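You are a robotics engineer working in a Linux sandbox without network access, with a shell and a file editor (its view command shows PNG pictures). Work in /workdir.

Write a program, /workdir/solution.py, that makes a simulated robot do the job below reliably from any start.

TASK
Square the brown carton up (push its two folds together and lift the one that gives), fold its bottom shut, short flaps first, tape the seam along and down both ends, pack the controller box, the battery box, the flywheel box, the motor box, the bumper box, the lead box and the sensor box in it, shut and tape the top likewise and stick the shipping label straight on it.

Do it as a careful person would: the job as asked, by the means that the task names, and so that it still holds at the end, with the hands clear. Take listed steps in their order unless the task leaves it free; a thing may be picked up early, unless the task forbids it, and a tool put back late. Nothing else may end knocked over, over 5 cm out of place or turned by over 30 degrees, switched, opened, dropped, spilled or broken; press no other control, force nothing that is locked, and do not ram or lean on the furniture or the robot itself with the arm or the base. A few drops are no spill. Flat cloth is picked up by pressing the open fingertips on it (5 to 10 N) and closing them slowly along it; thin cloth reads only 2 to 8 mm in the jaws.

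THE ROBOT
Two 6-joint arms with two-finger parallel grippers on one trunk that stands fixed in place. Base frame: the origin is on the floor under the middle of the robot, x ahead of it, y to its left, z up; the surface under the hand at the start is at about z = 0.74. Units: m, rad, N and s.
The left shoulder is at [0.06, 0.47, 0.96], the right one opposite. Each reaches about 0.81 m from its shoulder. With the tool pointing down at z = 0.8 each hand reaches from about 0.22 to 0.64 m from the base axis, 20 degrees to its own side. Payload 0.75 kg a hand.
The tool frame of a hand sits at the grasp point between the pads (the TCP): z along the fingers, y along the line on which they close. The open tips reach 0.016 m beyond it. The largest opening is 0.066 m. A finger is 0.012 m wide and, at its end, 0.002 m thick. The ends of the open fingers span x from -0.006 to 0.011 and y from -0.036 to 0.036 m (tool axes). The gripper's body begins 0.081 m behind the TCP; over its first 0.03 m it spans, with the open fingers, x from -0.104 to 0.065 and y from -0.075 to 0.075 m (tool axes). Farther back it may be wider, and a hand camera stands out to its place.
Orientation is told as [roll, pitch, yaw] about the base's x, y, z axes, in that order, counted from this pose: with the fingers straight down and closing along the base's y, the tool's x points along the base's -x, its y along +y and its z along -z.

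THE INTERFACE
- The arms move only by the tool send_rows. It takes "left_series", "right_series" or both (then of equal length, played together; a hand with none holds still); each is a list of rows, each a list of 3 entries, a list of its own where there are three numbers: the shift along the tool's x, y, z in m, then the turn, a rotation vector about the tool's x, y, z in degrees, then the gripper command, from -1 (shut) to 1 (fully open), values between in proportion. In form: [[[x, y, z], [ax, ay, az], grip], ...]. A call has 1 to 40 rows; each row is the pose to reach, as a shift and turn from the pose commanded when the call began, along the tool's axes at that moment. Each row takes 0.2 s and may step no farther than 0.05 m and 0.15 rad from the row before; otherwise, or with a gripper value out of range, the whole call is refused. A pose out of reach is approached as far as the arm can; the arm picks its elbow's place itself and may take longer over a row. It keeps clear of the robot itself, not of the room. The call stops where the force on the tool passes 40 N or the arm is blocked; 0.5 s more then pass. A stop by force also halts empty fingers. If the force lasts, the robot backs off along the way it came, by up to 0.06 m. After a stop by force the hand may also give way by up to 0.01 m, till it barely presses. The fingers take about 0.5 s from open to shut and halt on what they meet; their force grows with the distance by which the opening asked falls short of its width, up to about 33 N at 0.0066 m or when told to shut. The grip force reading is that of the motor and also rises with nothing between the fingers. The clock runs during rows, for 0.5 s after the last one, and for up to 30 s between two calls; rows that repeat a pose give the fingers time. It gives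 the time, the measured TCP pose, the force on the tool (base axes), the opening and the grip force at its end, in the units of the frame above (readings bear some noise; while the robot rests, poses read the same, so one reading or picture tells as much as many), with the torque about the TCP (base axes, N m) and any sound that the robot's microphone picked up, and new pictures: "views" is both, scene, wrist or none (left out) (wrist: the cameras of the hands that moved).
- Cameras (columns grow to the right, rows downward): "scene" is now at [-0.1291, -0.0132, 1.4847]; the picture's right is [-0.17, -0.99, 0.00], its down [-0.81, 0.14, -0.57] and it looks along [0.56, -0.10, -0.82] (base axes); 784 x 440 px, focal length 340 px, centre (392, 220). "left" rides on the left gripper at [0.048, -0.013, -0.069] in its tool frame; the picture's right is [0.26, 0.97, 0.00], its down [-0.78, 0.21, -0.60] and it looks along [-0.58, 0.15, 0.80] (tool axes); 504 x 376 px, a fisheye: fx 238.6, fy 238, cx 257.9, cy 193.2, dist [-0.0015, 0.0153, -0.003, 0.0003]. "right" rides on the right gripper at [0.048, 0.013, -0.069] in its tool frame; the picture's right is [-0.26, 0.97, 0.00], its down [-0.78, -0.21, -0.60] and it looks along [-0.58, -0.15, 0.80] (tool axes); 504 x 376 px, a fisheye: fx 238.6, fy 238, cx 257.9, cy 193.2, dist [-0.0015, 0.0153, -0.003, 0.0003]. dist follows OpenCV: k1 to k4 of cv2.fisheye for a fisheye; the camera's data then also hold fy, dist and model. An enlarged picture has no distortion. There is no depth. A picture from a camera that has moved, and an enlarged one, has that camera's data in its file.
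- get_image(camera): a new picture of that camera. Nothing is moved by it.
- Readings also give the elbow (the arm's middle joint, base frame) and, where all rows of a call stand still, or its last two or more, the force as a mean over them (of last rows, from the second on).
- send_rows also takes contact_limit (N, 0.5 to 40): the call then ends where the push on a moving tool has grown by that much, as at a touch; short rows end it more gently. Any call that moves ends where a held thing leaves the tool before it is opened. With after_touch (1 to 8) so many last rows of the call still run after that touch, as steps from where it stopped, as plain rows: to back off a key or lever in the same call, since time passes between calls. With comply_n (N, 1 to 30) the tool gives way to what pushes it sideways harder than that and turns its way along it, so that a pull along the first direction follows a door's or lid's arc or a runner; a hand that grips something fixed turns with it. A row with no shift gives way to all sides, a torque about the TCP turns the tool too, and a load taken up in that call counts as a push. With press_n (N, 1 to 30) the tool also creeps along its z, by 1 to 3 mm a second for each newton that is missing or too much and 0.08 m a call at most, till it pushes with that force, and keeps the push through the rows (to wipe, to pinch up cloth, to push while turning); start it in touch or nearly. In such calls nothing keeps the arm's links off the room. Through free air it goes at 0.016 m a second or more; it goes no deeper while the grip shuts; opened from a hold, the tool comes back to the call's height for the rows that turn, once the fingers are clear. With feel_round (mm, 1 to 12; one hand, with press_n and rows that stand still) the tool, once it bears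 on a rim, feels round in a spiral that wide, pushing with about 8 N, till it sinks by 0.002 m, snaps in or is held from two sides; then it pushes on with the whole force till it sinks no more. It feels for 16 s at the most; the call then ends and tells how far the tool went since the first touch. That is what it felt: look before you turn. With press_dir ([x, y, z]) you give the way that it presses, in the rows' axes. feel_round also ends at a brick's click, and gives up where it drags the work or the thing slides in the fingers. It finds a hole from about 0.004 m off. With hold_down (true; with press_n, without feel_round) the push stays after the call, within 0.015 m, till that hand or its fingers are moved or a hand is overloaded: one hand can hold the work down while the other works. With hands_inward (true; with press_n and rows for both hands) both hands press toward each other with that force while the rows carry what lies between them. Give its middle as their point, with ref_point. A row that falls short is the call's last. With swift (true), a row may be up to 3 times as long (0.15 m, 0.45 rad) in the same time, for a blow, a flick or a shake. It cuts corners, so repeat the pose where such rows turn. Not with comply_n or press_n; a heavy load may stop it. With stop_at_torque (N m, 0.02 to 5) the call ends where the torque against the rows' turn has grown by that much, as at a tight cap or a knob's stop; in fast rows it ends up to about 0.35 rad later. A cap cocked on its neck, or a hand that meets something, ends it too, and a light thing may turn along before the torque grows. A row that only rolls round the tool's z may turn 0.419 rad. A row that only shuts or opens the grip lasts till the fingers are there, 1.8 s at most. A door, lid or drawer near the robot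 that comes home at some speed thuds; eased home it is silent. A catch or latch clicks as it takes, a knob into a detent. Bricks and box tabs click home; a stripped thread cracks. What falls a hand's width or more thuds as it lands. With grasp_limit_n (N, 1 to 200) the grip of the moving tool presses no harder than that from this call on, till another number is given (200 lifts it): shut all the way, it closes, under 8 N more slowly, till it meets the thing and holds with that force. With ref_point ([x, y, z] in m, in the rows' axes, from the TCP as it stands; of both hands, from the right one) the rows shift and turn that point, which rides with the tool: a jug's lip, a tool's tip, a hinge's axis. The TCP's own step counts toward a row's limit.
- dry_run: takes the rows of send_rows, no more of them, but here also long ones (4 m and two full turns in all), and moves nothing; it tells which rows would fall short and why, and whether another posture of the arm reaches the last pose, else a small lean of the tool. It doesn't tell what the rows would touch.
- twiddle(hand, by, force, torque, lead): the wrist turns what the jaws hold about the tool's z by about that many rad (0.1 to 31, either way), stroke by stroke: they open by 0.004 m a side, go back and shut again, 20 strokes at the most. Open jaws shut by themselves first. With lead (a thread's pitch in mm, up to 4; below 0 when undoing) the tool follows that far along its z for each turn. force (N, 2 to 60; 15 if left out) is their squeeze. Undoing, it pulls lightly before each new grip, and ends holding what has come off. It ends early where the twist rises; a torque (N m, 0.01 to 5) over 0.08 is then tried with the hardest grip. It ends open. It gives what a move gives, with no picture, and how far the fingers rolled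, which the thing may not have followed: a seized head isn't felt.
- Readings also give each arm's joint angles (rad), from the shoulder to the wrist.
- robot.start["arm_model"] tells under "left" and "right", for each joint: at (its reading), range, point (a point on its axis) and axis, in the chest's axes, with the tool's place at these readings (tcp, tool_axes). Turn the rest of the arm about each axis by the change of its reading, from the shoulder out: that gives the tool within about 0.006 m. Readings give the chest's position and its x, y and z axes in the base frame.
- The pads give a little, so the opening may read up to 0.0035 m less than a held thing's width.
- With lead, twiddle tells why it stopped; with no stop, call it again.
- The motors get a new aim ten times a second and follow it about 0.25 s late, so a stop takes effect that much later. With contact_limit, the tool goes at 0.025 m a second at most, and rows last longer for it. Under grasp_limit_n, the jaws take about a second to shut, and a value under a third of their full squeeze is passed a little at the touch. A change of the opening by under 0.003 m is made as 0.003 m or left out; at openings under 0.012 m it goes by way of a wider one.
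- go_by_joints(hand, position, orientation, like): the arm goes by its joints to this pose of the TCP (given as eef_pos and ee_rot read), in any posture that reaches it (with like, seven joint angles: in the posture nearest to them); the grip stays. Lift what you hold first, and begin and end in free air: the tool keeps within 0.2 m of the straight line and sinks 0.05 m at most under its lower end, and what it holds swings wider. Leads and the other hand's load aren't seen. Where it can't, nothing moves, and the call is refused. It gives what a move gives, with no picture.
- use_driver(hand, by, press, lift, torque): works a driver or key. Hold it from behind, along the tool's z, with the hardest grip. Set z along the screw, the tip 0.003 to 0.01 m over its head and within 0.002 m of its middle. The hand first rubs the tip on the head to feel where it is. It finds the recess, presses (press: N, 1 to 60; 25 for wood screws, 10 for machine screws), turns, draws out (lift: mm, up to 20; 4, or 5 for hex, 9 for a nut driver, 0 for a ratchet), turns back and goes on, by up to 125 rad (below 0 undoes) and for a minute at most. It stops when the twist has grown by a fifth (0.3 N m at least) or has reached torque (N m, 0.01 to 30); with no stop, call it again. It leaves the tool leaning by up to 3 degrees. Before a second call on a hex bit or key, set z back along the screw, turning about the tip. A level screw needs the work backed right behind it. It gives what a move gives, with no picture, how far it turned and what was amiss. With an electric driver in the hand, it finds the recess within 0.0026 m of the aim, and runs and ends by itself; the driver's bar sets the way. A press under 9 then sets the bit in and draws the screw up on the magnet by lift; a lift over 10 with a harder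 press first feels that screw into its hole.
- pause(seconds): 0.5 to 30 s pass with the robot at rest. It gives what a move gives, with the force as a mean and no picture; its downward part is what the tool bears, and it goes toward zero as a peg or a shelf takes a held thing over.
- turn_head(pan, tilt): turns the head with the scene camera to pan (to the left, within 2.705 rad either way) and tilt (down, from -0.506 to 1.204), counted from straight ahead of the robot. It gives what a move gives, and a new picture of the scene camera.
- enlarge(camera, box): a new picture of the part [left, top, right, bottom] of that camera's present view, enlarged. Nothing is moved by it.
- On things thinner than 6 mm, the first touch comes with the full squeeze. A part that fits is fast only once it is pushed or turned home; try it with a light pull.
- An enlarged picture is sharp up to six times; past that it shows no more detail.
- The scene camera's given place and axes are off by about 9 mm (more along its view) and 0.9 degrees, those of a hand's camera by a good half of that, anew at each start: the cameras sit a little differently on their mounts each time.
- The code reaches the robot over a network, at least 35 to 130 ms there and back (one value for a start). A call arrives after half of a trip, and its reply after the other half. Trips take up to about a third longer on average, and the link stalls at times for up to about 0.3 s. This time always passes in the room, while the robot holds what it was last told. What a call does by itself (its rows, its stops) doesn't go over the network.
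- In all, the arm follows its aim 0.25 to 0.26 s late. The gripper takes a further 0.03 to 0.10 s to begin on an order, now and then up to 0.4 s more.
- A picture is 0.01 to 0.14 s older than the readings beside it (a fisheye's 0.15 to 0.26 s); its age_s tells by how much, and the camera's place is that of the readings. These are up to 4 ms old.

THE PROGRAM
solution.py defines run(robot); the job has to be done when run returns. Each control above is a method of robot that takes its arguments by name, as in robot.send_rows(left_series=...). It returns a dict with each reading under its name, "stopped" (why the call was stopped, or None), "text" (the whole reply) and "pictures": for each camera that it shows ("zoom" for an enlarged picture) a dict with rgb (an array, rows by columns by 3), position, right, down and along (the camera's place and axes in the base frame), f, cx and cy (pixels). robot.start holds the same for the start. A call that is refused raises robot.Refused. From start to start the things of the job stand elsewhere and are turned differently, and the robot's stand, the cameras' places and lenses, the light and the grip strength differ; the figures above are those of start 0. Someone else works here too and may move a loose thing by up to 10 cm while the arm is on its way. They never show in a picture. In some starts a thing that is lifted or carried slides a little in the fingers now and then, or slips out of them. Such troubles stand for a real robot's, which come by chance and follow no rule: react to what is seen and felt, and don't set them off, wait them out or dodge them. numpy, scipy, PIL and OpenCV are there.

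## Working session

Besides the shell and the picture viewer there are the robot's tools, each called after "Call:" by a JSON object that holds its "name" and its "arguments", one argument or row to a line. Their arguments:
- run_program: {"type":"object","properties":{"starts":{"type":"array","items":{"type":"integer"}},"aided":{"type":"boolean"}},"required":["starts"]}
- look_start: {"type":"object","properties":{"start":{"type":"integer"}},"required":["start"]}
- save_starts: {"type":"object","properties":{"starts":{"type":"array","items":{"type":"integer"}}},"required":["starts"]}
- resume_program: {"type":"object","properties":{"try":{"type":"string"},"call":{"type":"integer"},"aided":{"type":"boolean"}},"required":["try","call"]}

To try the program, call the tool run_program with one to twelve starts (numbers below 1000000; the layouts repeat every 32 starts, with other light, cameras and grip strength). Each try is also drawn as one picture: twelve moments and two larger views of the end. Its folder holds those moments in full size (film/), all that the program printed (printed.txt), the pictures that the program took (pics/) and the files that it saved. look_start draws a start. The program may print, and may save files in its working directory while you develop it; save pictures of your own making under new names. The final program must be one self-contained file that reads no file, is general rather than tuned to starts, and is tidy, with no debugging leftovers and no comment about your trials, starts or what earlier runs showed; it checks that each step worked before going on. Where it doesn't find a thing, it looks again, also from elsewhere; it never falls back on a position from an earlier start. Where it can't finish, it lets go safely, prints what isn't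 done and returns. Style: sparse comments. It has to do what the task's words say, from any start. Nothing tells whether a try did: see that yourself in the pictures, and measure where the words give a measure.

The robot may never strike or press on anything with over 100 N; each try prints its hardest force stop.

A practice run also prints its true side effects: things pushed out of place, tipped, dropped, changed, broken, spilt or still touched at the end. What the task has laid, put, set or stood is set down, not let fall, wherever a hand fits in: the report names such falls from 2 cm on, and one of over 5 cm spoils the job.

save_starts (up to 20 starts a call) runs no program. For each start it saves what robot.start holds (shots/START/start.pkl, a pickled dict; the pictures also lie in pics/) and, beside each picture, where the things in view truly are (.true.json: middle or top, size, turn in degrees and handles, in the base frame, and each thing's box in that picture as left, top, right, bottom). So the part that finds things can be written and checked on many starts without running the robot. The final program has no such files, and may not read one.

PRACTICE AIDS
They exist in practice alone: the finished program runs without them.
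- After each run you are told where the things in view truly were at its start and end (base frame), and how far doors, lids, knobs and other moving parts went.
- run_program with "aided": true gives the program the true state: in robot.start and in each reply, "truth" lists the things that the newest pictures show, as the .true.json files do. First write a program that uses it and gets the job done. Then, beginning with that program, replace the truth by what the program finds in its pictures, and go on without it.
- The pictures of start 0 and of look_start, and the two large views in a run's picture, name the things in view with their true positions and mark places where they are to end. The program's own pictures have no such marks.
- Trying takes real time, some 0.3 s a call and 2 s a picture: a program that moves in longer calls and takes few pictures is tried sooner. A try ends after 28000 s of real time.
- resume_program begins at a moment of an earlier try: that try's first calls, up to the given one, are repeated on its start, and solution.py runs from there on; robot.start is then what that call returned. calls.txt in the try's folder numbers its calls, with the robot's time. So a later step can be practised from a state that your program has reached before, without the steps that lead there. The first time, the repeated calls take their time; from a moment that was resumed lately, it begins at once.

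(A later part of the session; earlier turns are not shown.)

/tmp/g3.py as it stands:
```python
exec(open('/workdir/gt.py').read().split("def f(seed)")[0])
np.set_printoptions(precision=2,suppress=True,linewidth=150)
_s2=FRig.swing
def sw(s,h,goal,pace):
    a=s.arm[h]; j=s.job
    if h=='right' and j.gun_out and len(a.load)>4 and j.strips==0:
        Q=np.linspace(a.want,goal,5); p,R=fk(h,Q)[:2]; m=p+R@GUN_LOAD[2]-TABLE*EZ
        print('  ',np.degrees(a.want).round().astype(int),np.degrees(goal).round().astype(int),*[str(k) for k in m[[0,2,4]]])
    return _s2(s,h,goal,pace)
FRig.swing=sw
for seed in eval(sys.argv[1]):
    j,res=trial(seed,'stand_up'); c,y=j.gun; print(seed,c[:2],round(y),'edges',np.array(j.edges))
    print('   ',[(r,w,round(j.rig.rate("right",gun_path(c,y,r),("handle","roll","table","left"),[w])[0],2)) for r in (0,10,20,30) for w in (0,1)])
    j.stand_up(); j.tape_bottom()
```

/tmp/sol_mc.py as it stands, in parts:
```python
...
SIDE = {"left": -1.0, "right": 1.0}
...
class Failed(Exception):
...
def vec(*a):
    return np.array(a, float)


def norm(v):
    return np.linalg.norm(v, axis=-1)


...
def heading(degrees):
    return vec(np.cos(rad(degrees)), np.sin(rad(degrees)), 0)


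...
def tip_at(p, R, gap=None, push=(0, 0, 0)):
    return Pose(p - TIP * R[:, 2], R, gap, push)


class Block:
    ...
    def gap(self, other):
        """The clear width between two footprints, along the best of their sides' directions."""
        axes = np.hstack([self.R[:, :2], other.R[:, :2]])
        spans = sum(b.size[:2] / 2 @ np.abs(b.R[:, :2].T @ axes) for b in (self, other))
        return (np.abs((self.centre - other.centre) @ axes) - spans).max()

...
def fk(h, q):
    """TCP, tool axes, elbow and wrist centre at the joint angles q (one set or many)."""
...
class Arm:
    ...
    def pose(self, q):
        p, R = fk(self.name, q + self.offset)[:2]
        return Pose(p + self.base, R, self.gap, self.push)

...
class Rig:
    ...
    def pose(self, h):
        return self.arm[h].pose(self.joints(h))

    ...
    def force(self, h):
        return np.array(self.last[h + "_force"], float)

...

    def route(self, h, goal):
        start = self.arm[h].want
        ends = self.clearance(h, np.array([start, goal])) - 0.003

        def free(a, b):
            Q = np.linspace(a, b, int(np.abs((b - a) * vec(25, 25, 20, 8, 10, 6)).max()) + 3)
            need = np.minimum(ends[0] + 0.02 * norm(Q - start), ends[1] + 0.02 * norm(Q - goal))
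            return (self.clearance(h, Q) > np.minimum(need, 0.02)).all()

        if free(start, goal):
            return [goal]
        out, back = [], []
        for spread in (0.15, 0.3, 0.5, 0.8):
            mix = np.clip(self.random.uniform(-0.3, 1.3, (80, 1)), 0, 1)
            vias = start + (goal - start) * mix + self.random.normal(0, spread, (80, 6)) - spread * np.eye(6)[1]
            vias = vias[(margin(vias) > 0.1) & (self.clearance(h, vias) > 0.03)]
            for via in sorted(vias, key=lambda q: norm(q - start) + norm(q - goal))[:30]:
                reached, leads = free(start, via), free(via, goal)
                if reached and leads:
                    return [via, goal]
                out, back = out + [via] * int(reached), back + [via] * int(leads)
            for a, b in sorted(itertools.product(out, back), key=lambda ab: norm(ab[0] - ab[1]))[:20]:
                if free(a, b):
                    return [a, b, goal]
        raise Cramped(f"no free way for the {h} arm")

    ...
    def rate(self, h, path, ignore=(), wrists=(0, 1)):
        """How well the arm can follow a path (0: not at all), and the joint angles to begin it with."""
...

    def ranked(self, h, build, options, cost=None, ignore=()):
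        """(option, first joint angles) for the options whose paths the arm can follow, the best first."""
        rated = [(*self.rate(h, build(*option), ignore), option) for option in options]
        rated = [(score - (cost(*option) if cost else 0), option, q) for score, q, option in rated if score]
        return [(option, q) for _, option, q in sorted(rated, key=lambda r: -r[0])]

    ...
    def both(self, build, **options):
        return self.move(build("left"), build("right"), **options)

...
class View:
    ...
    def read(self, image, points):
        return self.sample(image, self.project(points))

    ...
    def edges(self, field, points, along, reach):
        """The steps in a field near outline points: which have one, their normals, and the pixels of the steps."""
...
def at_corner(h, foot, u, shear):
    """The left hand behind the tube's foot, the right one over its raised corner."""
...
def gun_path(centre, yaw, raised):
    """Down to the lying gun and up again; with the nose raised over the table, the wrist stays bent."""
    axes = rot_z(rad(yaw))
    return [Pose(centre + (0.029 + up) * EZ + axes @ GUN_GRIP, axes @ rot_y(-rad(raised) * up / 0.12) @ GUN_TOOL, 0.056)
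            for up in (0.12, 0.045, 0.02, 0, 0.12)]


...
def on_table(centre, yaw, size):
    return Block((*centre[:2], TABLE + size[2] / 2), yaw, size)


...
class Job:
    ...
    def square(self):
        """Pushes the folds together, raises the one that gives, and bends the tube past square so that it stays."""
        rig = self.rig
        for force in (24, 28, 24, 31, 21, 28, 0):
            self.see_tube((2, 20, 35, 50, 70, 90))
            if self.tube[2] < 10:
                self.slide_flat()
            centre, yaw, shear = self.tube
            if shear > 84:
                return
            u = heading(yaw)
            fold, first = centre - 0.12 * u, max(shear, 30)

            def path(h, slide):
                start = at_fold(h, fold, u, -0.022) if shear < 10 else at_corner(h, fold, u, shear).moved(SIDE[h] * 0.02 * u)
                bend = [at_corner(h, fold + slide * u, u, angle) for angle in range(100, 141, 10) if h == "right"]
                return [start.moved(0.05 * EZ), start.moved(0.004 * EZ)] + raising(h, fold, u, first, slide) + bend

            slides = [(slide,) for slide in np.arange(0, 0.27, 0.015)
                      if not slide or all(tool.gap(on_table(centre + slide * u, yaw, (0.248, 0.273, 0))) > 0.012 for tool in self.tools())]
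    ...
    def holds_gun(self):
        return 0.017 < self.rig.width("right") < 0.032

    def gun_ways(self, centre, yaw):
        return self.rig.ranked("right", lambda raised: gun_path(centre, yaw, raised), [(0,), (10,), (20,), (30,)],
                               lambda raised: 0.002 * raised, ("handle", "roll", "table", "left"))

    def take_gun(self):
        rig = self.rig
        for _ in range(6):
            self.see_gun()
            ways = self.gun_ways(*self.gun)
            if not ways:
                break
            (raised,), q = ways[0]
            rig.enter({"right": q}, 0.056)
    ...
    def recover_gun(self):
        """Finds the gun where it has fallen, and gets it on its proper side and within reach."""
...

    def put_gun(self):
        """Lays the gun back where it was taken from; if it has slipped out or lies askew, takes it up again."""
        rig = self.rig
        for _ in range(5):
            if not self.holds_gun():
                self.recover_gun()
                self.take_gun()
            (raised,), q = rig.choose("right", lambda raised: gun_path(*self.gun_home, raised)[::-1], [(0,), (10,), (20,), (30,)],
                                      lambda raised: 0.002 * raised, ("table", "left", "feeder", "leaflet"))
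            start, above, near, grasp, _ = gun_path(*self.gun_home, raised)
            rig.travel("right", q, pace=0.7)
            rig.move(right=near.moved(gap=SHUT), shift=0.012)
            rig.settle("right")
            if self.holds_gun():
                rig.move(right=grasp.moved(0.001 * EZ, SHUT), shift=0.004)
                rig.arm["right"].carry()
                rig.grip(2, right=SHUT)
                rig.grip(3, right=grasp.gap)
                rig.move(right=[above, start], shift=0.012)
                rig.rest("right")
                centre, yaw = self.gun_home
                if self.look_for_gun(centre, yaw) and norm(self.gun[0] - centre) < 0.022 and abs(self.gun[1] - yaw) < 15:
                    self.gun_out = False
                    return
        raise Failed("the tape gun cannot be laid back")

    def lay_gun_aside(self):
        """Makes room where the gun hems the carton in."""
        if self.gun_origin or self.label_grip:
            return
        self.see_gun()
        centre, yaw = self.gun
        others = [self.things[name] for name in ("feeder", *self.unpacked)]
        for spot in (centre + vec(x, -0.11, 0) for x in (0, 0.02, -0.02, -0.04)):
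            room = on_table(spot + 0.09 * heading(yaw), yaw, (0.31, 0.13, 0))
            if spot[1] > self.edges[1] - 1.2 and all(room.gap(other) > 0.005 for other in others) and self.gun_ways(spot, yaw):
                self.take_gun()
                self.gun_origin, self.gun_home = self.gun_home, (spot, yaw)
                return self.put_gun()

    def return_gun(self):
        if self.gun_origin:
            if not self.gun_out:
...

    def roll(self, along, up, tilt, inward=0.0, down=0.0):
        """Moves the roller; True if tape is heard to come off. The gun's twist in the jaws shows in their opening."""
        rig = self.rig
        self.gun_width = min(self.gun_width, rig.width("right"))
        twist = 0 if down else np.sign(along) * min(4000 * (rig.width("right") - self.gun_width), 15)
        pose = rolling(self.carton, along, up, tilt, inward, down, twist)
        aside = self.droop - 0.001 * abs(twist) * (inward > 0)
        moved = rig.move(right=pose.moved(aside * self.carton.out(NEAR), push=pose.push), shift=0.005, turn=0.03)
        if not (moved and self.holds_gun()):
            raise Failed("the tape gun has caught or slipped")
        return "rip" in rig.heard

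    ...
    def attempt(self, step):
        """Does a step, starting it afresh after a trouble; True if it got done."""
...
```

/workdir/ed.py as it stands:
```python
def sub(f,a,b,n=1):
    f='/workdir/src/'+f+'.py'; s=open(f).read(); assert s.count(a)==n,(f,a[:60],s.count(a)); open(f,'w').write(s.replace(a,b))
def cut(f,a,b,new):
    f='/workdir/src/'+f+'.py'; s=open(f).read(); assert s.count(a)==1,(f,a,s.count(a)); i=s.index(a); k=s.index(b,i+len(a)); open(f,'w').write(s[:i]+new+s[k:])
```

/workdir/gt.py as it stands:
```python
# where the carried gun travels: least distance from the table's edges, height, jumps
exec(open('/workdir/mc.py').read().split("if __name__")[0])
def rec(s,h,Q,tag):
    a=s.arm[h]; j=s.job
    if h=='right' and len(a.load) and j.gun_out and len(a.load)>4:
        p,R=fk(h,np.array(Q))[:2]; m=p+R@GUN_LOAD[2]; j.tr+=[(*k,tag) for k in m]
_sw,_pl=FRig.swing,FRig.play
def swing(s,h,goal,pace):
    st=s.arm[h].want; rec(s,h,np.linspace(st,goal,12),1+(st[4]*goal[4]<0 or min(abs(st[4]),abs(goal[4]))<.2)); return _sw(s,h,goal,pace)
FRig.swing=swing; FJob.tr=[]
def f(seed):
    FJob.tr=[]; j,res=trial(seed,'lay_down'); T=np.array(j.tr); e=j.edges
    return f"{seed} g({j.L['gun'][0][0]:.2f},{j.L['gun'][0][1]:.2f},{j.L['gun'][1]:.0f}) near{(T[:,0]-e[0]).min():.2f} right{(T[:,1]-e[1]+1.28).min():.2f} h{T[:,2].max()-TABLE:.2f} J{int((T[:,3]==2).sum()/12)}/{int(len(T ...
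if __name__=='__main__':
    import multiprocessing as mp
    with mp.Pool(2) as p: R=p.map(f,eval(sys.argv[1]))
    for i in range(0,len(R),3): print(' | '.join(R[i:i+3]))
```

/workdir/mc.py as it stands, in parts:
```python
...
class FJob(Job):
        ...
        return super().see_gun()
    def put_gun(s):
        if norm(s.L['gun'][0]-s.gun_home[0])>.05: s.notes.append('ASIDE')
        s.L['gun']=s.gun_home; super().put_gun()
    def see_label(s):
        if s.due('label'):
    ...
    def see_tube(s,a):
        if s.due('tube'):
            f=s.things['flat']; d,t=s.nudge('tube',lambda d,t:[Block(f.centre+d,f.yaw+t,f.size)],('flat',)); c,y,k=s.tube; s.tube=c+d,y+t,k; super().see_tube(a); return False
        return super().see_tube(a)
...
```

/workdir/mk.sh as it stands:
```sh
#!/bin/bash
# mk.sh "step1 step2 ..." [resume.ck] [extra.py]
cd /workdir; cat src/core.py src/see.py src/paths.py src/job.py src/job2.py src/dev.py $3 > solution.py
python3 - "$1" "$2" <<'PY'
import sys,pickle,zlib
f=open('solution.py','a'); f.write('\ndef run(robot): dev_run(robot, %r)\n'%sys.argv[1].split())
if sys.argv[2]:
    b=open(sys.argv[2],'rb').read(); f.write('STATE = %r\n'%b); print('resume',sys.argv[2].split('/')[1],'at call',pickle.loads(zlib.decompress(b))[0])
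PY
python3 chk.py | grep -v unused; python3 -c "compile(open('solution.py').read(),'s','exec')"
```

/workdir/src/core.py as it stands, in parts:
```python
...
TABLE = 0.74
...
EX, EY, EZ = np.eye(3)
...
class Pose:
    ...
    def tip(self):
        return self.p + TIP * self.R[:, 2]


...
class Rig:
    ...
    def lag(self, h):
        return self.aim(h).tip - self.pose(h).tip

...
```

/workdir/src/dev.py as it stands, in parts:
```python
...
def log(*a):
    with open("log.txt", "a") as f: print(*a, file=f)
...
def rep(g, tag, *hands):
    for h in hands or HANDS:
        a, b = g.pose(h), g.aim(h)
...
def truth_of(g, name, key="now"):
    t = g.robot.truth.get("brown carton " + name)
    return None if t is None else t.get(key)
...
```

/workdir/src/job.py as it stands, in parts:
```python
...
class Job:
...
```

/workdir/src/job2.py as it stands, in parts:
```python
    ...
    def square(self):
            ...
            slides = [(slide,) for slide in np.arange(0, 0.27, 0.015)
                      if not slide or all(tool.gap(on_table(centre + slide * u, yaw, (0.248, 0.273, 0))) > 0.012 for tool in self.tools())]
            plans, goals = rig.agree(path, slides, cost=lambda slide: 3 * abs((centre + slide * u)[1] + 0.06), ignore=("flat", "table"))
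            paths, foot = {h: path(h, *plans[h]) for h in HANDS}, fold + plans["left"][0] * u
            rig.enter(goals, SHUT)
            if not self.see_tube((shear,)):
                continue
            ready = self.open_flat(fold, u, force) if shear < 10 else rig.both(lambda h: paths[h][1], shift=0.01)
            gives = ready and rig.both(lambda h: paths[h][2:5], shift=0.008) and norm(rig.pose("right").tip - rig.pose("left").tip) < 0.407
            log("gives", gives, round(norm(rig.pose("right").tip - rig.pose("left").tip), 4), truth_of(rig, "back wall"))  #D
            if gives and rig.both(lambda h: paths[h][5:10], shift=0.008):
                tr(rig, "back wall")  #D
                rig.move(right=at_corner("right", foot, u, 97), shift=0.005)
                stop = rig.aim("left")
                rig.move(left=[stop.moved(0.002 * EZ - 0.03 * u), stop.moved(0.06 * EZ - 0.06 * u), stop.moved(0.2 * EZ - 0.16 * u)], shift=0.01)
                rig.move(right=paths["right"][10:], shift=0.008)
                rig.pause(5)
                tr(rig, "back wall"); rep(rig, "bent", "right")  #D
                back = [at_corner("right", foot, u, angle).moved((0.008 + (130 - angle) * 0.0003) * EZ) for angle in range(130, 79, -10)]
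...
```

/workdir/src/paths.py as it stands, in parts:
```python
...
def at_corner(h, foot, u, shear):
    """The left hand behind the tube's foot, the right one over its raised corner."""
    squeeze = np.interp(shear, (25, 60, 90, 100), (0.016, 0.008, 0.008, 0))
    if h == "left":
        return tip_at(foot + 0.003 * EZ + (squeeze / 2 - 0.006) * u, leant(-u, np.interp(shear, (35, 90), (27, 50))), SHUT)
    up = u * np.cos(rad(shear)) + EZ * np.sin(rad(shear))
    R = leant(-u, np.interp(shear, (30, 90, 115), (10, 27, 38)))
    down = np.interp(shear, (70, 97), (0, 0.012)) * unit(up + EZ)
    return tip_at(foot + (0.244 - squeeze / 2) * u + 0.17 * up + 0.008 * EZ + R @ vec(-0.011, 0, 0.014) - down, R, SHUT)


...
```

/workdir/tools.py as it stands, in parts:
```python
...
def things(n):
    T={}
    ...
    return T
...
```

```bash
cd /workdir && cat > /tmp/e3.py <<'EOF'
from ed import *
sub('core','''    def ranked(self, h, build, options, cost=None, ignore=()):''','''    def ranked(self, h, build, options, cost=None, ignore=(), wrists=(0, 1)):''')
sub('core','self.rate(h, build(*option), ignore), option)','self.rate(h, build(*option), ignore, wrists), option)')
sub('core','''            for via in sorted(vias, key=lambda q: norm(q - start) + norm(q - goal))[:30]:
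''','''            tips = fk(h, vias)[0]
            lengths = norm(vias - start) + norm(vias - goal) + 6 * (tips[:, 2] + abs(tips[:, 0] - 0.45)) * bool(len(self.arm[h].load))
            for via in vias[np.argsort(lengths)[:30]]:
''')
sub('core','''    def route(self, h, goal):
''','''    def route(self, h, goal):
        """Joint angles to go through; a load is kept low and over the middle of the table."""
''')
cut('job2','    def gun_ways(self, centre, yaw):','    def take_gun','''    def gun_ways(self, centre, yaw, *ignore):
        """Ways down to the gun's place, if possible with the wrist bent as it is for taping."""
        ways = (self.rig.ranked("right", lambda raised: gun_path(centre, yaw, raised), [(0,), (10,), (20,), (30,)],
                                lambda raised: 0.002 * raised, ("handle", "roll", "table", "left", *ignore), [wrist]) for wrist in (1, 0))
        return next(filter(None, ways), [])

''')
cut('job2','    def put_gun(self):','''            start, above, near, grasp, _ = gun_path(*self.gun_home''','''    def way_home(self, offs):
        """The way to the gun's place; that place is moved to the right by the first of `offs` that leaves room."""
        centre, yaw = self.gun_home
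        others = [self.things[name] for name in ("feeder", *self.unpacked) if name in self.things]
        for off, ahead in itertools.product(offs, (0, 0.02, -0.02, -0.04)):
            spot, moved = centre + vec(ahead, -off, 0), bool(off or ahead)
            room = on_table(spot + 0.09 * heading(yaw), yaw, (0.31, 0.13, 0))
            if moved and (spot[1] < self.edges[1] - 1.2 or any(room.gap(other) < 0.005 for other in others)):
                continue
            for way in self.gun_ways(spot, yaw, "feeder", "leaflet"):
                if moved:
                    self.gun_origin, self.gun_home = self.gun_origin or self.gun_home, (spot, yaw)
                return way
        raise Failed("there is no room to lay the tape gun down")

    def put_gun(self, *offs):
        """Lays the gun back where it was taken from; if it has slipped out or lies askew, takes it up again."""
        rig = self.rig
        for _ in range(5):
            if not self.holds_gun():
                self.recover_gun()
                self.take_gun()
            ((raised,), q), offs = self.way_home((*offs, 0, 0.025, 0.05, 0.08, 0.12)), ()
''')
cut('job2','    def lay_gun_aside(self):','    def roll(self','''    def lay_gun_aside(self):
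        """Makes room where the gun hems the carton in."""
        if not (self.gun_origin or self.gun_out or self.label_grip):
            self.take_gun()
            self.put_gun(0.11, 0.08)

    def return_gun(self):
        if self.gun_origin and not self.gun_out:
            self.take_gun()
        if self.gun_out:
            self.gun_home, self.gun_origin = self.gun_origin or self.gun_home, None
            self.put_gun()
        if self.gun_origin and norm(self.gun[0] - self.gun_origin[0]) > 0.04:
            raise Failed("the tape gun's place is not free")

''')
sub('job2','self.see_tube((2, 20, 35, 50, 70, 90))','self.see_tube((2, 11, 20, 35, 50, 70, 90))')
sub('job2','fold, first = centre - 0.12 * u, max(shear, 30)','fold, first = centre - 0.12 * u, 30 if shear < 10 else shear - 2')
sub('job2','at_corner(h, fold, u, shear).moved(SIDE[h] * 0.02 * u)','at_corner(h, fold, u, first).moved(SIDE[h] * 0.025 * u)')
s=open('mc.py').read()
s=s.replace("""    def put_gun(s):
        if norm(s.L['gun'][0]-s.gun_home[0])>.05: s.notes.append('ASIDE')
        s.L['gun']=s.gun_home; super().put_gun()
""","""    def way_home(s,offs):
        w=super().way_home(offs)
        if norm(s.L['gun'][0]-s.gun_home[0])>.01: s.notes.append('ASIDE')
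        s.L['gun']=s.gun_home; return w
""")
open('mc.py','w').write(s)
EOF
PYTHONPATH=. python3 /tmp/e3.py; python3 gt.py '[3,7,9,14,16,18,19,30,31]'; cat > x_sq.py <<'EOF'
def sq(j):
    rig = j.rig; both = rig.both
    def slow(build, **k):
        a = build("left")
        if isinstance(a, list) and k.get("shift") == 0.008 and len(a) in (3, 5) and "turn" not in k:
            for i in range(len(a)):
                ok = both(lambda h: build(h)[i], **k); rep(rig, f"   r{i}"); log("     ", truth_of(rig, "back wall"), truth_of(rig, "left wall"))
                if not ok: return False
            return True
        return both(build, **k)
    rig.both = slow
    j.square(); del rig.both
EOF
./mk.sh "clear sq" runs/132_start62/clear.ck x_sq.py
```

```text
3 g(0.35,-0.42,1) near0.19 right0.29 h0.47 J0/8 | 7 g(0.40,-0.38,6) near0.17 right0.28 h0.46 J0/7 | 9 g(0.37,-0.33,-11) near0.20 right0.21 h0.60 J0/6
14 g(0.37,-0.56,25) near0.22 right0.29 h0.42 J0/4 | 16 g(0.34,-0.38,-1) near0.18 right0.20 h0.54 J0/8 | 18 g(0.36,-0.34,-8) near0.18 right0.21 h0.58 J0/6
19 g(0.41,-0.53,29) near0.23 right0.31 h0.42 J0/5 | 30 g(0.33,-0.39,7) near0.17 right0.33 h0.48 J0/8 | 31 g(0.33,-0.42,2) near0.18 right0.19 h0.46 J0/9
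resume 132_start62 at call 202
undefined self top
```

Call:
{"name": "resume_program", "arguments": {
  "try": "132_start62",
  "call": 202,
  "aided": true
}}

```text
start 62: the program ran to its end; ended at 491 s after 51 calls; force stops 0; side effects: none; picture: runs/134_start62/film.png
truly, at the start (base frame, m): brown carton middle [0.378, -0.008, 0.742], turned -75.0 degrees; controller box middle [0.397, 0.246, 0.752], turned 104.0 degrees; brown carton inside top [0.335, -0.019, 0.828], turned -75.0 degrees; battery box middle [0.302, 0.368, 0.756], turned -69.0 degrees; flywheel box middle [0.518, 0.182, 0.75], turned 3.0 degrees; motor box middle [0.63, 0.084, 0.759], turned -172.0 degrees; bumper box middle [0.625, 0.194, 0.754], turned -87.0 degrees; lead box middle [0.596, -0.044, 0.753], turned 35.0 degrees; sensor box middle [0.517, 0.337, 0.751], turned 160.0 degrees; shipping label middle [0.67, -0.338, 0.815], turned -108.0 degrees; brown carton left top flap middle [0.456, 0.05, 0.749], turned to 0.0 degrees (shut 90.0, open 0.0); brown carton left wall middle [0.369, 0.026, 0.749], turned to 2.0 degrees (shut 90.0, open 0.0); brown carton left bottom flap middle [0.282, 0.003, 0.749], turned to 0.0 degrees (shut 90.0, open 0.0); brown carton front bottom flap middle [0.288, -0.032, 0.742], turned to 0.0 degrees (shut 90.0, open 0.0); brown carton front top flap middle [0.469, 0.017, 0.742], turned to 0.0 degrees (shut 90.0, open 0.0); brown carton back bottom flap middle [0.332, -0.196, 0.752], turned to 0.0 degrees (shut 90.0, open 0.0)
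truly, at the end (base frame, m): brown carton middle [0.388, -0.103, 0.742], turned -91.0 degrees; controller box middle [0.385, 0.48, 0.752], turned -179.0 degrees; brown carton inside top [0.343, -0.102, 0.828], turned -91.0 degrees; battery box middle [0.302, 0.368, 0.756], turned -69.0 degrees; flywheel box middle [0.491, 0.464, 0.75], turned 0.0 degrees; motor box middle [0.402, 0.299, 0.759], turned 90.0 degrees; bumper box middle [0.625, 0.194, 0.754], turned -87.0 degrees; lead box middle [0.419, 0.373, 0.753], turned 179.0 degrees; sensor box middle [0.517, 0.337, 0.751], turned 160.0 degrees; shipping label middle [0.67, -0.338, 0.815], turned -108.0 degrees; red tape gun middle [0.408, -0.369, 0.769], turned 6.0 degrees; brown carton right wall middle [0.386, -0.223, 0.829], turned to 91.0 degrees (shut 90.0, open 0.0); brown carton right bottom flap middle [0.296, -0.221, 0.829], turned to 0.0 degrees (shut 90.0, open 0.0); brown carton right top flap middle [0.476, -0.225, 0.829], turned to 0.0 degrees (shut 90.0, open 0.0)
truly, parts that move: brown carton left top flap turns from 90 (shut) to 0 (open) degrees: 0 at the start, 0 to 0 on the way, 0 at the end; brown carton left wall turns from 90 (shut) to 0 (open) degrees: 2 at the start, 2 to 135 on the way, 91 at the end; brown carton left bottom flap turns from 90 (shut) to 0 (open) degrees: 0 at the start, 0 to 0 on the way, 0 at the end; brown carton front bottom flap turns from 90 (shut) to 0 (open) degrees: 0 at the start, 0 to 0.1 on the way, 0.1 at the end; brown carton front top flap turns from 90 (shut) to 0 (open) degrees: 0 at the start, 0 to 0.2 on the way, 0.2 at the end; brown carton back bottom flap turns from 90 (shut) to 0 (open) degrees: 0 at the start, 0 to 0 on the way, 0 at the end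; brown carton back wall turns from 90 (shut) to 0 (open) degrees: 178 at the start, 45 to 178 on the way, 89 at the end; brown carton back top flap turns from 90 (shut) to 0 (open) degrees: 0 at the start, 0 to 0 on the way, 0 at the end
```

```bash
cd /workdir && cut -c1-140 runs/134_start62/log.txt | grep -v "squeeze \|touch" | sed 's/r\[[^]]*\]//' | head -80
```

```text
   tube [ 0.377 -0.006] -74 shear 2 share 0.97 err [-2.  3.] 1 2.0 2.0
agree 1.88 {'left': (0, 0, 0, 0), 'right': (0, 0, 0, 0)}
   tube [ 0.377 -0.005] -74 shear 2 share 0.92 err [-1.  3.] 1 2.0 2.0
   tube [0.388 0.037] -91 shear 2 share 0.99 err [-1.  2.] 0 2.0 2.0
agree 1.69 {'left': (np.float64(0.135),), 'right': (np.float64(0.135),)}
   tube [0.388 0.037] -91 shear 2 share 0.98 err [-1.  2.] 0 2.0 2.0
   r0 #237 t=450 l tip[0.398 0.129 0.745] e[9. 7. 2.]  F[-1.  9.  6.] w0.0
   r0 #237 t=450 r tip[ 0.384 -0.277  0.819] e[-0. -4. -2.]  F[ 3. -2. -1.] w0.0
      157.4 22.6
   r1 #238 t=451 l tip[0.396 0.114 0.745] e[8. 6. 2.]  F[-3. 10.  8.] w0.0
   r1 #238 t=451 r tip[ 0.387 -0.281  0.841] e[ 3. -6. -2.]  F[ 0. -5. -1.] w0.0
      148.1 31.9
   r2 #239 t=453 l tip[0.395 0.098 0.746] e[7. 3. 3.]  F[-1.  8.  6.] w0.0
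   r2 #239 t=453 r tip[ 0.386 -0.278  0.861] e[ 2. -4. -1.]  F[ 1. -4. -1.] w0.0
      136.2 43.8
gives True 0.3931 136.2
   r0 #240 t=454 l tip[0.395 0.085 0.746] e[7. 3. 3.]  F[-1.  7.  7.] w0.0
   r0 #240 t=454 r tip[ 0.386 -0.272  0.879] e[ 2. -3.  0.]  F[-1. -4. -2.] w0.0
      127.3 52.7
   r1 #241 t=455 l tip[0.395 0.071 0.747] e[7. 4. 4.]  F[-2.  6.  6.] w0.0
   r1 #241 t=455 r tip[ 0.385 -0.266  0.892] e[ 1. -3.  1.]  F[-3. -5.  0.] w0.0
      118.5 61.5
   r2 #242 t=456 l tip[0.395 0.056 0.746] e[8. 3. 3.]  F[-2.  6.  3.] w0.0
   r2 #242 t=456 r tip[ 0.387 -0.257  0.903] e[ 3. -2.  3.]  F[-3. -5.  2.] w0.0
      109.1 70.9
   r3 #243 t=457 l tip[0.397 0.044 0.747] e[9. 5. 4.]  F[-4. 12. 10.] w0.0
   r3 #243 t=457 r tip[ 0.389 -0.248  0.909] e[ 5. -4.  6.]  F[-3. -6.  8.] w0.0
      101.3 78.7
   r4 #244 t=458 l tip[0.4   0.032 0.747] e[12.  7.  4.]  F[-2. 15. 11.] w0.0
   r4 #244 t=458 r tip[ 0.39  -0.237  0.913] e[ 6. -3. 12.]  F[-2. -6. 14.] w0.0
      93.1 86.9
   T back wall=93
   T back wall=45
bent #248 t=475 r tip[ 0.392 -0.116  0.865] e[ 6. -2. 23.]  F[ -3. -10.  20.] w0.0
   tube [ 0.387 -0.098] -91 shear 90 share 0.93 err [-1.  5.] 0 91.0 91.0
CK sq #253 t=491
DONE
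```

```bash
cd /workdir && python3 - <<'EOF'
from ed import *
sub('paths','''        return tip_at(foot + 0.003 * EZ + (squeeze / 2 - 0.006) * u, leant''','''        clear = np.interp(shear, (28, 50, 90), (0, 0.007, 0.011))
        return tip_at(foot + (0.003 + clear) * EZ + (squeeze / 2 - 0.006 + clear * (90 - shear) / 90) * u, leant''')
sub('paths','"""The left hand behind the tube\'s foot, the right one over its raised corner."""','"""The left hand behind the tube\'s foot, soon clear of the table on which it would judder; the right one over the raised corner."""')
sub('job2','paths[h][2:5], shift=0.008','paths[h][2:5], shift=0.006')
sub('job2','paths[h][5:10], shift=0.008','paths[h][5:10], shift=0.006')
EOF
cat > x_sq.py <<'EOF'
def sq(j):
    rig = j.rig; both = rig.both; cuts = [2]
    def slow(build, **k):
        a = build("left")
        if isinstance(a, list) and k.get("shift") == 0.006 and len(a) in (3, 5) and "turn" not in k:
            for i in range(len(a)):
                if len(a) == 5 and cuts and i == cuts[0]: cuts.pop(0); return False
                ok = both(lambda h: build(h)[i], **k)
                log(f"   r{i}", round((rig.pose("left").tip[2] - TABLE) * 1000), rig.force("left").round(), rig.force("right").round(), truth_of(rig, "left wall"))
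                if not ok: return False
            return True
        return both(build, **k)
    rig.both = slow
    if not j.attempt(Job.square): raise SystemExit
    del rig.both
EOF
./mk.sh "clear sq" runs/132_start62/clear.ck x_sq.py
```

```text
resume 132_start62 at call 202
undefined self top
```

Call:
{"name": "resume_program", "arguments": {
  "try": "132_start62",
  "call": 202,
  "aided": true
}}

```text
start 62: the program ran to its end; ended at 567 s after 96 calls; force stops 0; side effects: none; picture: runs/135_start62/film.png
truly, at the start (base frame, m): brown carton middle [0.378, -0.008, 0.742], turned -75.0 degrees; controller box middle [0.397, 0.246, 0.752], turned 104.0 degrees; brown carton inside top [0.335, -0.019, 0.828], turned -75.0 degrees; battery box middle [0.302, 0.368, 0.756], turned -69.0 degrees; flywheel box middle [0.518, 0.182, 0.75], turned 3.0 degrees; motor box middle [0.63, 0.084, 0.759], turned -172.0 degrees; bumper box middle [0.625, 0.194, 0.754], turned -87.0 degrees; lead box middle [0.596, -0.044, 0.753], turned 35.0 degrees; sensor box middle [0.517, 0.337, 0.751], turned 160.0 degrees; shipping label middle [0.67, -0.338, 0.815], turned -108.0 degrees; brown carton left top flap middle [0.456, 0.05, 0.749], turned to 0.0 degrees (shut 90.0, open 0.0); brown carton left wall middle [0.369, 0.026, 0.749], turned to 2.0 degrees (shut 90.0, open 0.0); brown carton left bottom flap middle [0.282, 0.003, 0.749], turned to 0.0 degrees (shut 90.0, open 0.0); brown carton front bottom flap middle [0.288, -0.032, 0.742], turned to 0.0 degrees (shut 90.0, open 0.0); brown carton front top flap middle [0.469, 0.017, 0.742], turned to 0.0 degrees (shut 90.0, open 0.0); brown carton back bottom flap middle [0.332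, -0.196, 0.752], turned to 0.0 degrees (shut 90.0, open 0.0)
truly, at the end (base frame, m): brown carton middle [0.396, -0.079, 0.742], turned -84.0 degrees; controller box middle [0.385, 0.48, 0.752], turned -179.0 degrees; battery box middle [0.302, 0.368, 0.756], turned -69.0 degrees; flywheel box middle [0.491, 0.464, 0.75], turned 0.0 degrees; motor box middle [0.402, 0.299, 0.759], turned 90.0 degrees; bumper box middle [0.625, 0.194, 0.754], turned -87.0 degrees; lead box middle [0.419, 0.373, 0.753], turned 179.0 degrees; sensor box middle [0.517, 0.337, 0.751], turned 160.0 degrees; shipping label middle [0.67, -0.338, 0.815], turned -108.0 degrees; red tape gun middle [0.409, -0.476, 0.769], turned 6.0 degrees; brown carton right bottom flap middle [0.319, -0.209, 0.829], turned to -0.0 degrees (shut 90.0, open 0.0); brown carton right wall middle [0.409, -0.199, 0.829], turned to 90.5 degrees (shut 90.0, open 0.0)
truly, parts that move: brown carton left top flap turns from 90 (shut) to 0 (open) degrees: 0 at the start, 0 to 0 on the way, 0 at the end; brown carton left wall turns from 90 (shut) to 0 (open) degrees: 2 at the start, 2 to 97.6 on the way, 90.5 at the end; brown carton left bottom flap turns from 90 (shut) to 0 (open) degrees: 0 at the start, 0 to 0 on the way, 0 at the end; brown carton front bottom flap turns from 90 (shut) to 0 (open) degrees: 0 at the start, 0 to 0.5 on the way, 0.5 at the end; brown carton front top flap turns from 90 (shut) to 0 (open) degrees: 0 at the start, 0 to 0.1 on the way, 0.1 at the end; brown carton back bottom flap turns from 90 (shut) to 0 (open) degrees: 0 at the start, 0 to 0 on the way, 0 at the end; brown carton back wall turns from 90 (shut) to 0 (open) degrees: 178 at the start, 45 to 178 on the way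, 89.5 at the end; brown carton right top flap turns from 90 (shut) to 0 (open) degrees: -0 at the start, -0 to 0.5 on the way, 0.5 at the end
Trouble: the two hands find no posture for their work.
Trouble: the two hands find no posture for their work.
```

```bash
cd /workdir && cut -c1-140 runs/135_start62/log.txt | grep -v "squeeze \|touch\|gun share" | sed 's/r\[[^]]*\]//' | tail -n +5 | head -80
```

```text
agree 1.69 {'left': (np.float64(0.135),), 'right': (np.float64(0.135),)}
   tube [0.388 0.037] -91 shear 2 share 0.98 err [-2.  3.] 0 2.0 2.0
   r0 5 [-2.  9.  5.] [ 2. -2. -2.] 23.9
   r1 5 [-3.  6.  0.] [ 0. -4. -3.] 35.8
   r2 7 [-2.  4.  0.] [-0. -4. -3.] 46.5
gives True 0.3903 133.5
   r0 8 [-3.  5.  0.] [-0. -3. -0.] 55.1
   r1 9 [-3.  5.  0.] [-2. -6. -0.] 64.2
   tube [ 0.384 -0.04 ] -90 shear 20 share 0.90 err [1. 2.] 0 2.0 20.8
FAIL #243 square:1793>agree:522 Cramped('the two hands find no posture for their work')
   tube [ 0.385 -0.04 ] -90 shear 20 share 0.88 err [2. 2.] 0 2.0 20.8
FAIL #248 square:1793>agree:522 Cramped('the two hands find no posture for their work')
gun #263 t=488 r tip[ 0.369 -0.384  0.754] e[ 2. -0.  2.]  F[-3. -1.  5.] w21.8
   tube [ 0.389 -0.017] -84 shear 14 share 0.99 err [-0.  3.] 1 2.0 20.8
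agree 1.7 {'left': (np.float64(0.075),), 'right': (np.float64(0.075),)}
   tube [ 0.389 -0.017] -84 shear 14 share 0.98 err [0. 3.] 1 2.0 15.1
   r0 5 [-4. 11.  8.] [-2. -8.  2.] 14.9
   r1 5 [-4.  8.  7.] [-1. -4. -2.] 25.9
   r2 6 [-2.  6.  2.] [-0. -2. -2.] 37.1
gives True 0.4032 142.9
   r0 6 [0. 0. 1.] [ 0. -2. -3.] 47.1
   r1 8 [1. 2. 1.] [-2. -4. -0.] 56.5
   r2 9 [ 0.  2. -0.] [-2. -6. -1.] 67.4
   r3 10 [ 1.  0. -1.] [-2. -5. -0.] 79.7
   r4 10 [1. 2. 1.] [-2. -5.  4.] 91.2
   T back wall=89
   T back wall=45
bent #293 t=552 r tip[ 0.4   -0.107  0.852] e[1. 1. 9.]  F[-3. -7.  8.] w0.0
   tube [ 0.395 -0.075] -84 shear 90 share 0.89 err [-1.  4.] 0 90.5 90.5
CK sq #298 t=567
DONE
```

```bash
cd /workdir && python3 - <<'EOF'
from ed import *
sub('job2',' and norm(rig.pose("right").tip - rig.pose("left").tip) < 0.407',' and (rig.lag("left") - rig.lag("right")) @ u < 0.018')
sub('job2','round(norm(rig.pose("right").tip - rig.pose("left").tip), 4), truth_of(rig, "back wall"))  #D','round((rig.lag("left") - rig.lag("right")) @ u, 4), truth_of(rig, "back wall"))  #D')
EOF
sed -n '/    def lag/,/^$/p;/    def carry/,/^$/p;/    def balls/,/^$/p' src/core.py; sed -i "/print('   ',\[(r,w/d" /tmp/g3.py; python3 /tmp/g3.py '[9,16,18,3,31]'
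```

```text
    def carry(self, balls=(), weight=0.0, balance=(0, 0, 0), point=(0, 0, TIP)):
        """What the hand holds, and the point that pushes, in the tool frame."""
        self.load, self.weight = np.reshape(balls, (-1, 4)), weight
        self.balance, self.point = np.array(balance, float), np.array(point, float)

    def balls(self, Q, gap=None):
        p, R, elbow, wrist = fk(self.name, Q + self.offset)
        hand = np.vstack([hand_balls(self.gap if gap is None else gap), self.load])
        links = [elbow + (wrist - elbow) * t for t in (0.85, 0.65, 0.45, 0.25, 0.0)]
        centres = np.concatenate([p[:, None] + hand[:, :3] @ R.swapaxes(1, 2), np.stack(links, 1)], 1)
        return centres + self.base, np.r_[hand[:, 3], [0.04] * 5]

    def lag(self, h):
        return self.aim(h).tip - self.pose(h).tip

9 [ 0.37 -0.33] -11 edges [0.22 0.65]
   [ 35   1 135 124 -31 -87] [ 31  -2 134 119 -47 -90] [ 0.48 -0.34  0.15] [ 0.48 -0.38  0.17] [ 0.48 -0.42  0.19]
   [ 31  -2 134 119 -47 -90] [  -8   28   79 -108  -70  -46] [ 0.48 -0.42  0.19] [ 0.63 -0.31  0.48] [ 0.57 -0.33  0.23]
   [  14    2   74 -135  -62  -13] [ 35   1 135 124 -31 -87] [ 0.47 -0.21  0.42] [ 0.52 -0.18  0.58] [ 0.48 -0.34  0.15]
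16 [ 0.34 -0.38] -1 edges [0.23 0.59]
   [ 31  -5 158  49 -35 -24] [ 25  -7 143  60 -37 -27] [ 0.44 -0.37  0.17] [ 0.48 -0.39  0.23] [ 0.52 -0.41  0.29]
   [ 25  -7 143  60 -37 -27] [ -14   26   84 -108  -72  -48] [ 0.52 -0.41  0.29] [ 0.59 -0.28  0.45] [ 0.56 -0.38  0.23]
   [   8   -2   79 -133  -64  -15] [ 27 -18 157  47 -34 -12] [ 0.47 -0.25  0.42] [ 0.43 -0.17  0.54] [ 0.45 -0.4   0.27]
   [ 27 -18 157  47 -34 -12] [ 31  -5 158  49 -35 -24] [ 0.45 -0.4   0.27] [ 0.45 -0.39  0.22] [ 0.44 -0.37  0.17]
18 [ 0.36 -0.34] -8 edges [0.24 0.65]
   [ 33  -2 138 122 -27 -90] [ 23 -10 140 120 -22 -88] [ 0.47 -0.34  0.15] [ 0.48 -0.37  0.17] [ 0.49 -0.4   0.2 ]
   [ 23 -10 140 120 -22 -88] [ -11   25   85 -107  -69  -48] [ 0.49 -0.4   0.2 ] [ 0.64 -0.37  0.44] [ 0.56 -0.35  0.23]
   [  12   -2   78 -135  -61  -12] [ 33  -2 138 122 -27 -90] [ 0.47 -0.23  0.42] [ 0.52 -0.19  0.57] [ 0.47 -0.34  0.15]
3 [ 0.35 -0.42] 1 edges [0.24 0.55]
   [ 16  -6 160  26 -31 -14] [ 10  -8 160  15 -19  -5] [ 0.45 -0.41  0.17] [ 0.44 -0.42  0.16] [ 0.44 -0.43  0.14]
   [ 10  -8 160  15 -19  -5] [ -14   26   84 -108  -72  -48] [ 0.44 -0.43  0.14] [ 0.57 -0.31  0.32] [ 0.56 -0.38  0.23]
   [   8   -2   79 -133  -64  -15] [ 14   0 149  25 -33  -7] [ 0.47 -0.25  0.42] [ 0.49 -0.19  0.46] [ 0.51 -0.42  0.21]
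   [ 14   0 149  25 -33  -7] [ 16  -6 160  26 -31 -14] [ 0.51 -0.42  0.21] [ 0.48 -0.41  0.19] [ 0.45 -0.41  0.17]
31 [ 0.33 -0.42] 2 edges [0.25 0.65]
   [ 16  -9 163  22 -31 -12] [  7  -8 161  17 -17  -9] [ 0.44 -0.41  0.17] [ 0.43 -0.43  0.15] [ 0.43 -0.44  0.13]
   [  7  -8 161  17 -17  -9] [ -14   26   84 -108  -72  -48] [ 0.43 -0.44  0.13] [ 0.58 -0.33  0.31] [ 0.56 -0.38  0.23]
   [   8   -2   79 -133  -64  -15] [ 15  -8 156  25 -16 -17] [ 0.47 -0.25  0.42] [ 0.5  -0.2   0.44] [ 0.45 -0.39  0.15]
   [ 15  -8 156  25 -16 -17] [ 16  -9 163  22 -31 -12] [ 0.45 -0.39  0.15] [ 0.44 -0.4   0.16] [ 0.44 -0.41  0.17]
```

```bash
cd /workdir && ./mk.sh "$(cat ALL)" && (nohup nice -n 19 python3 mc.py 'list(range(32,132))+list(range(1000,1060))' > /tmp/x.txt 2>&1 &)
```

```text
undefined self top
```

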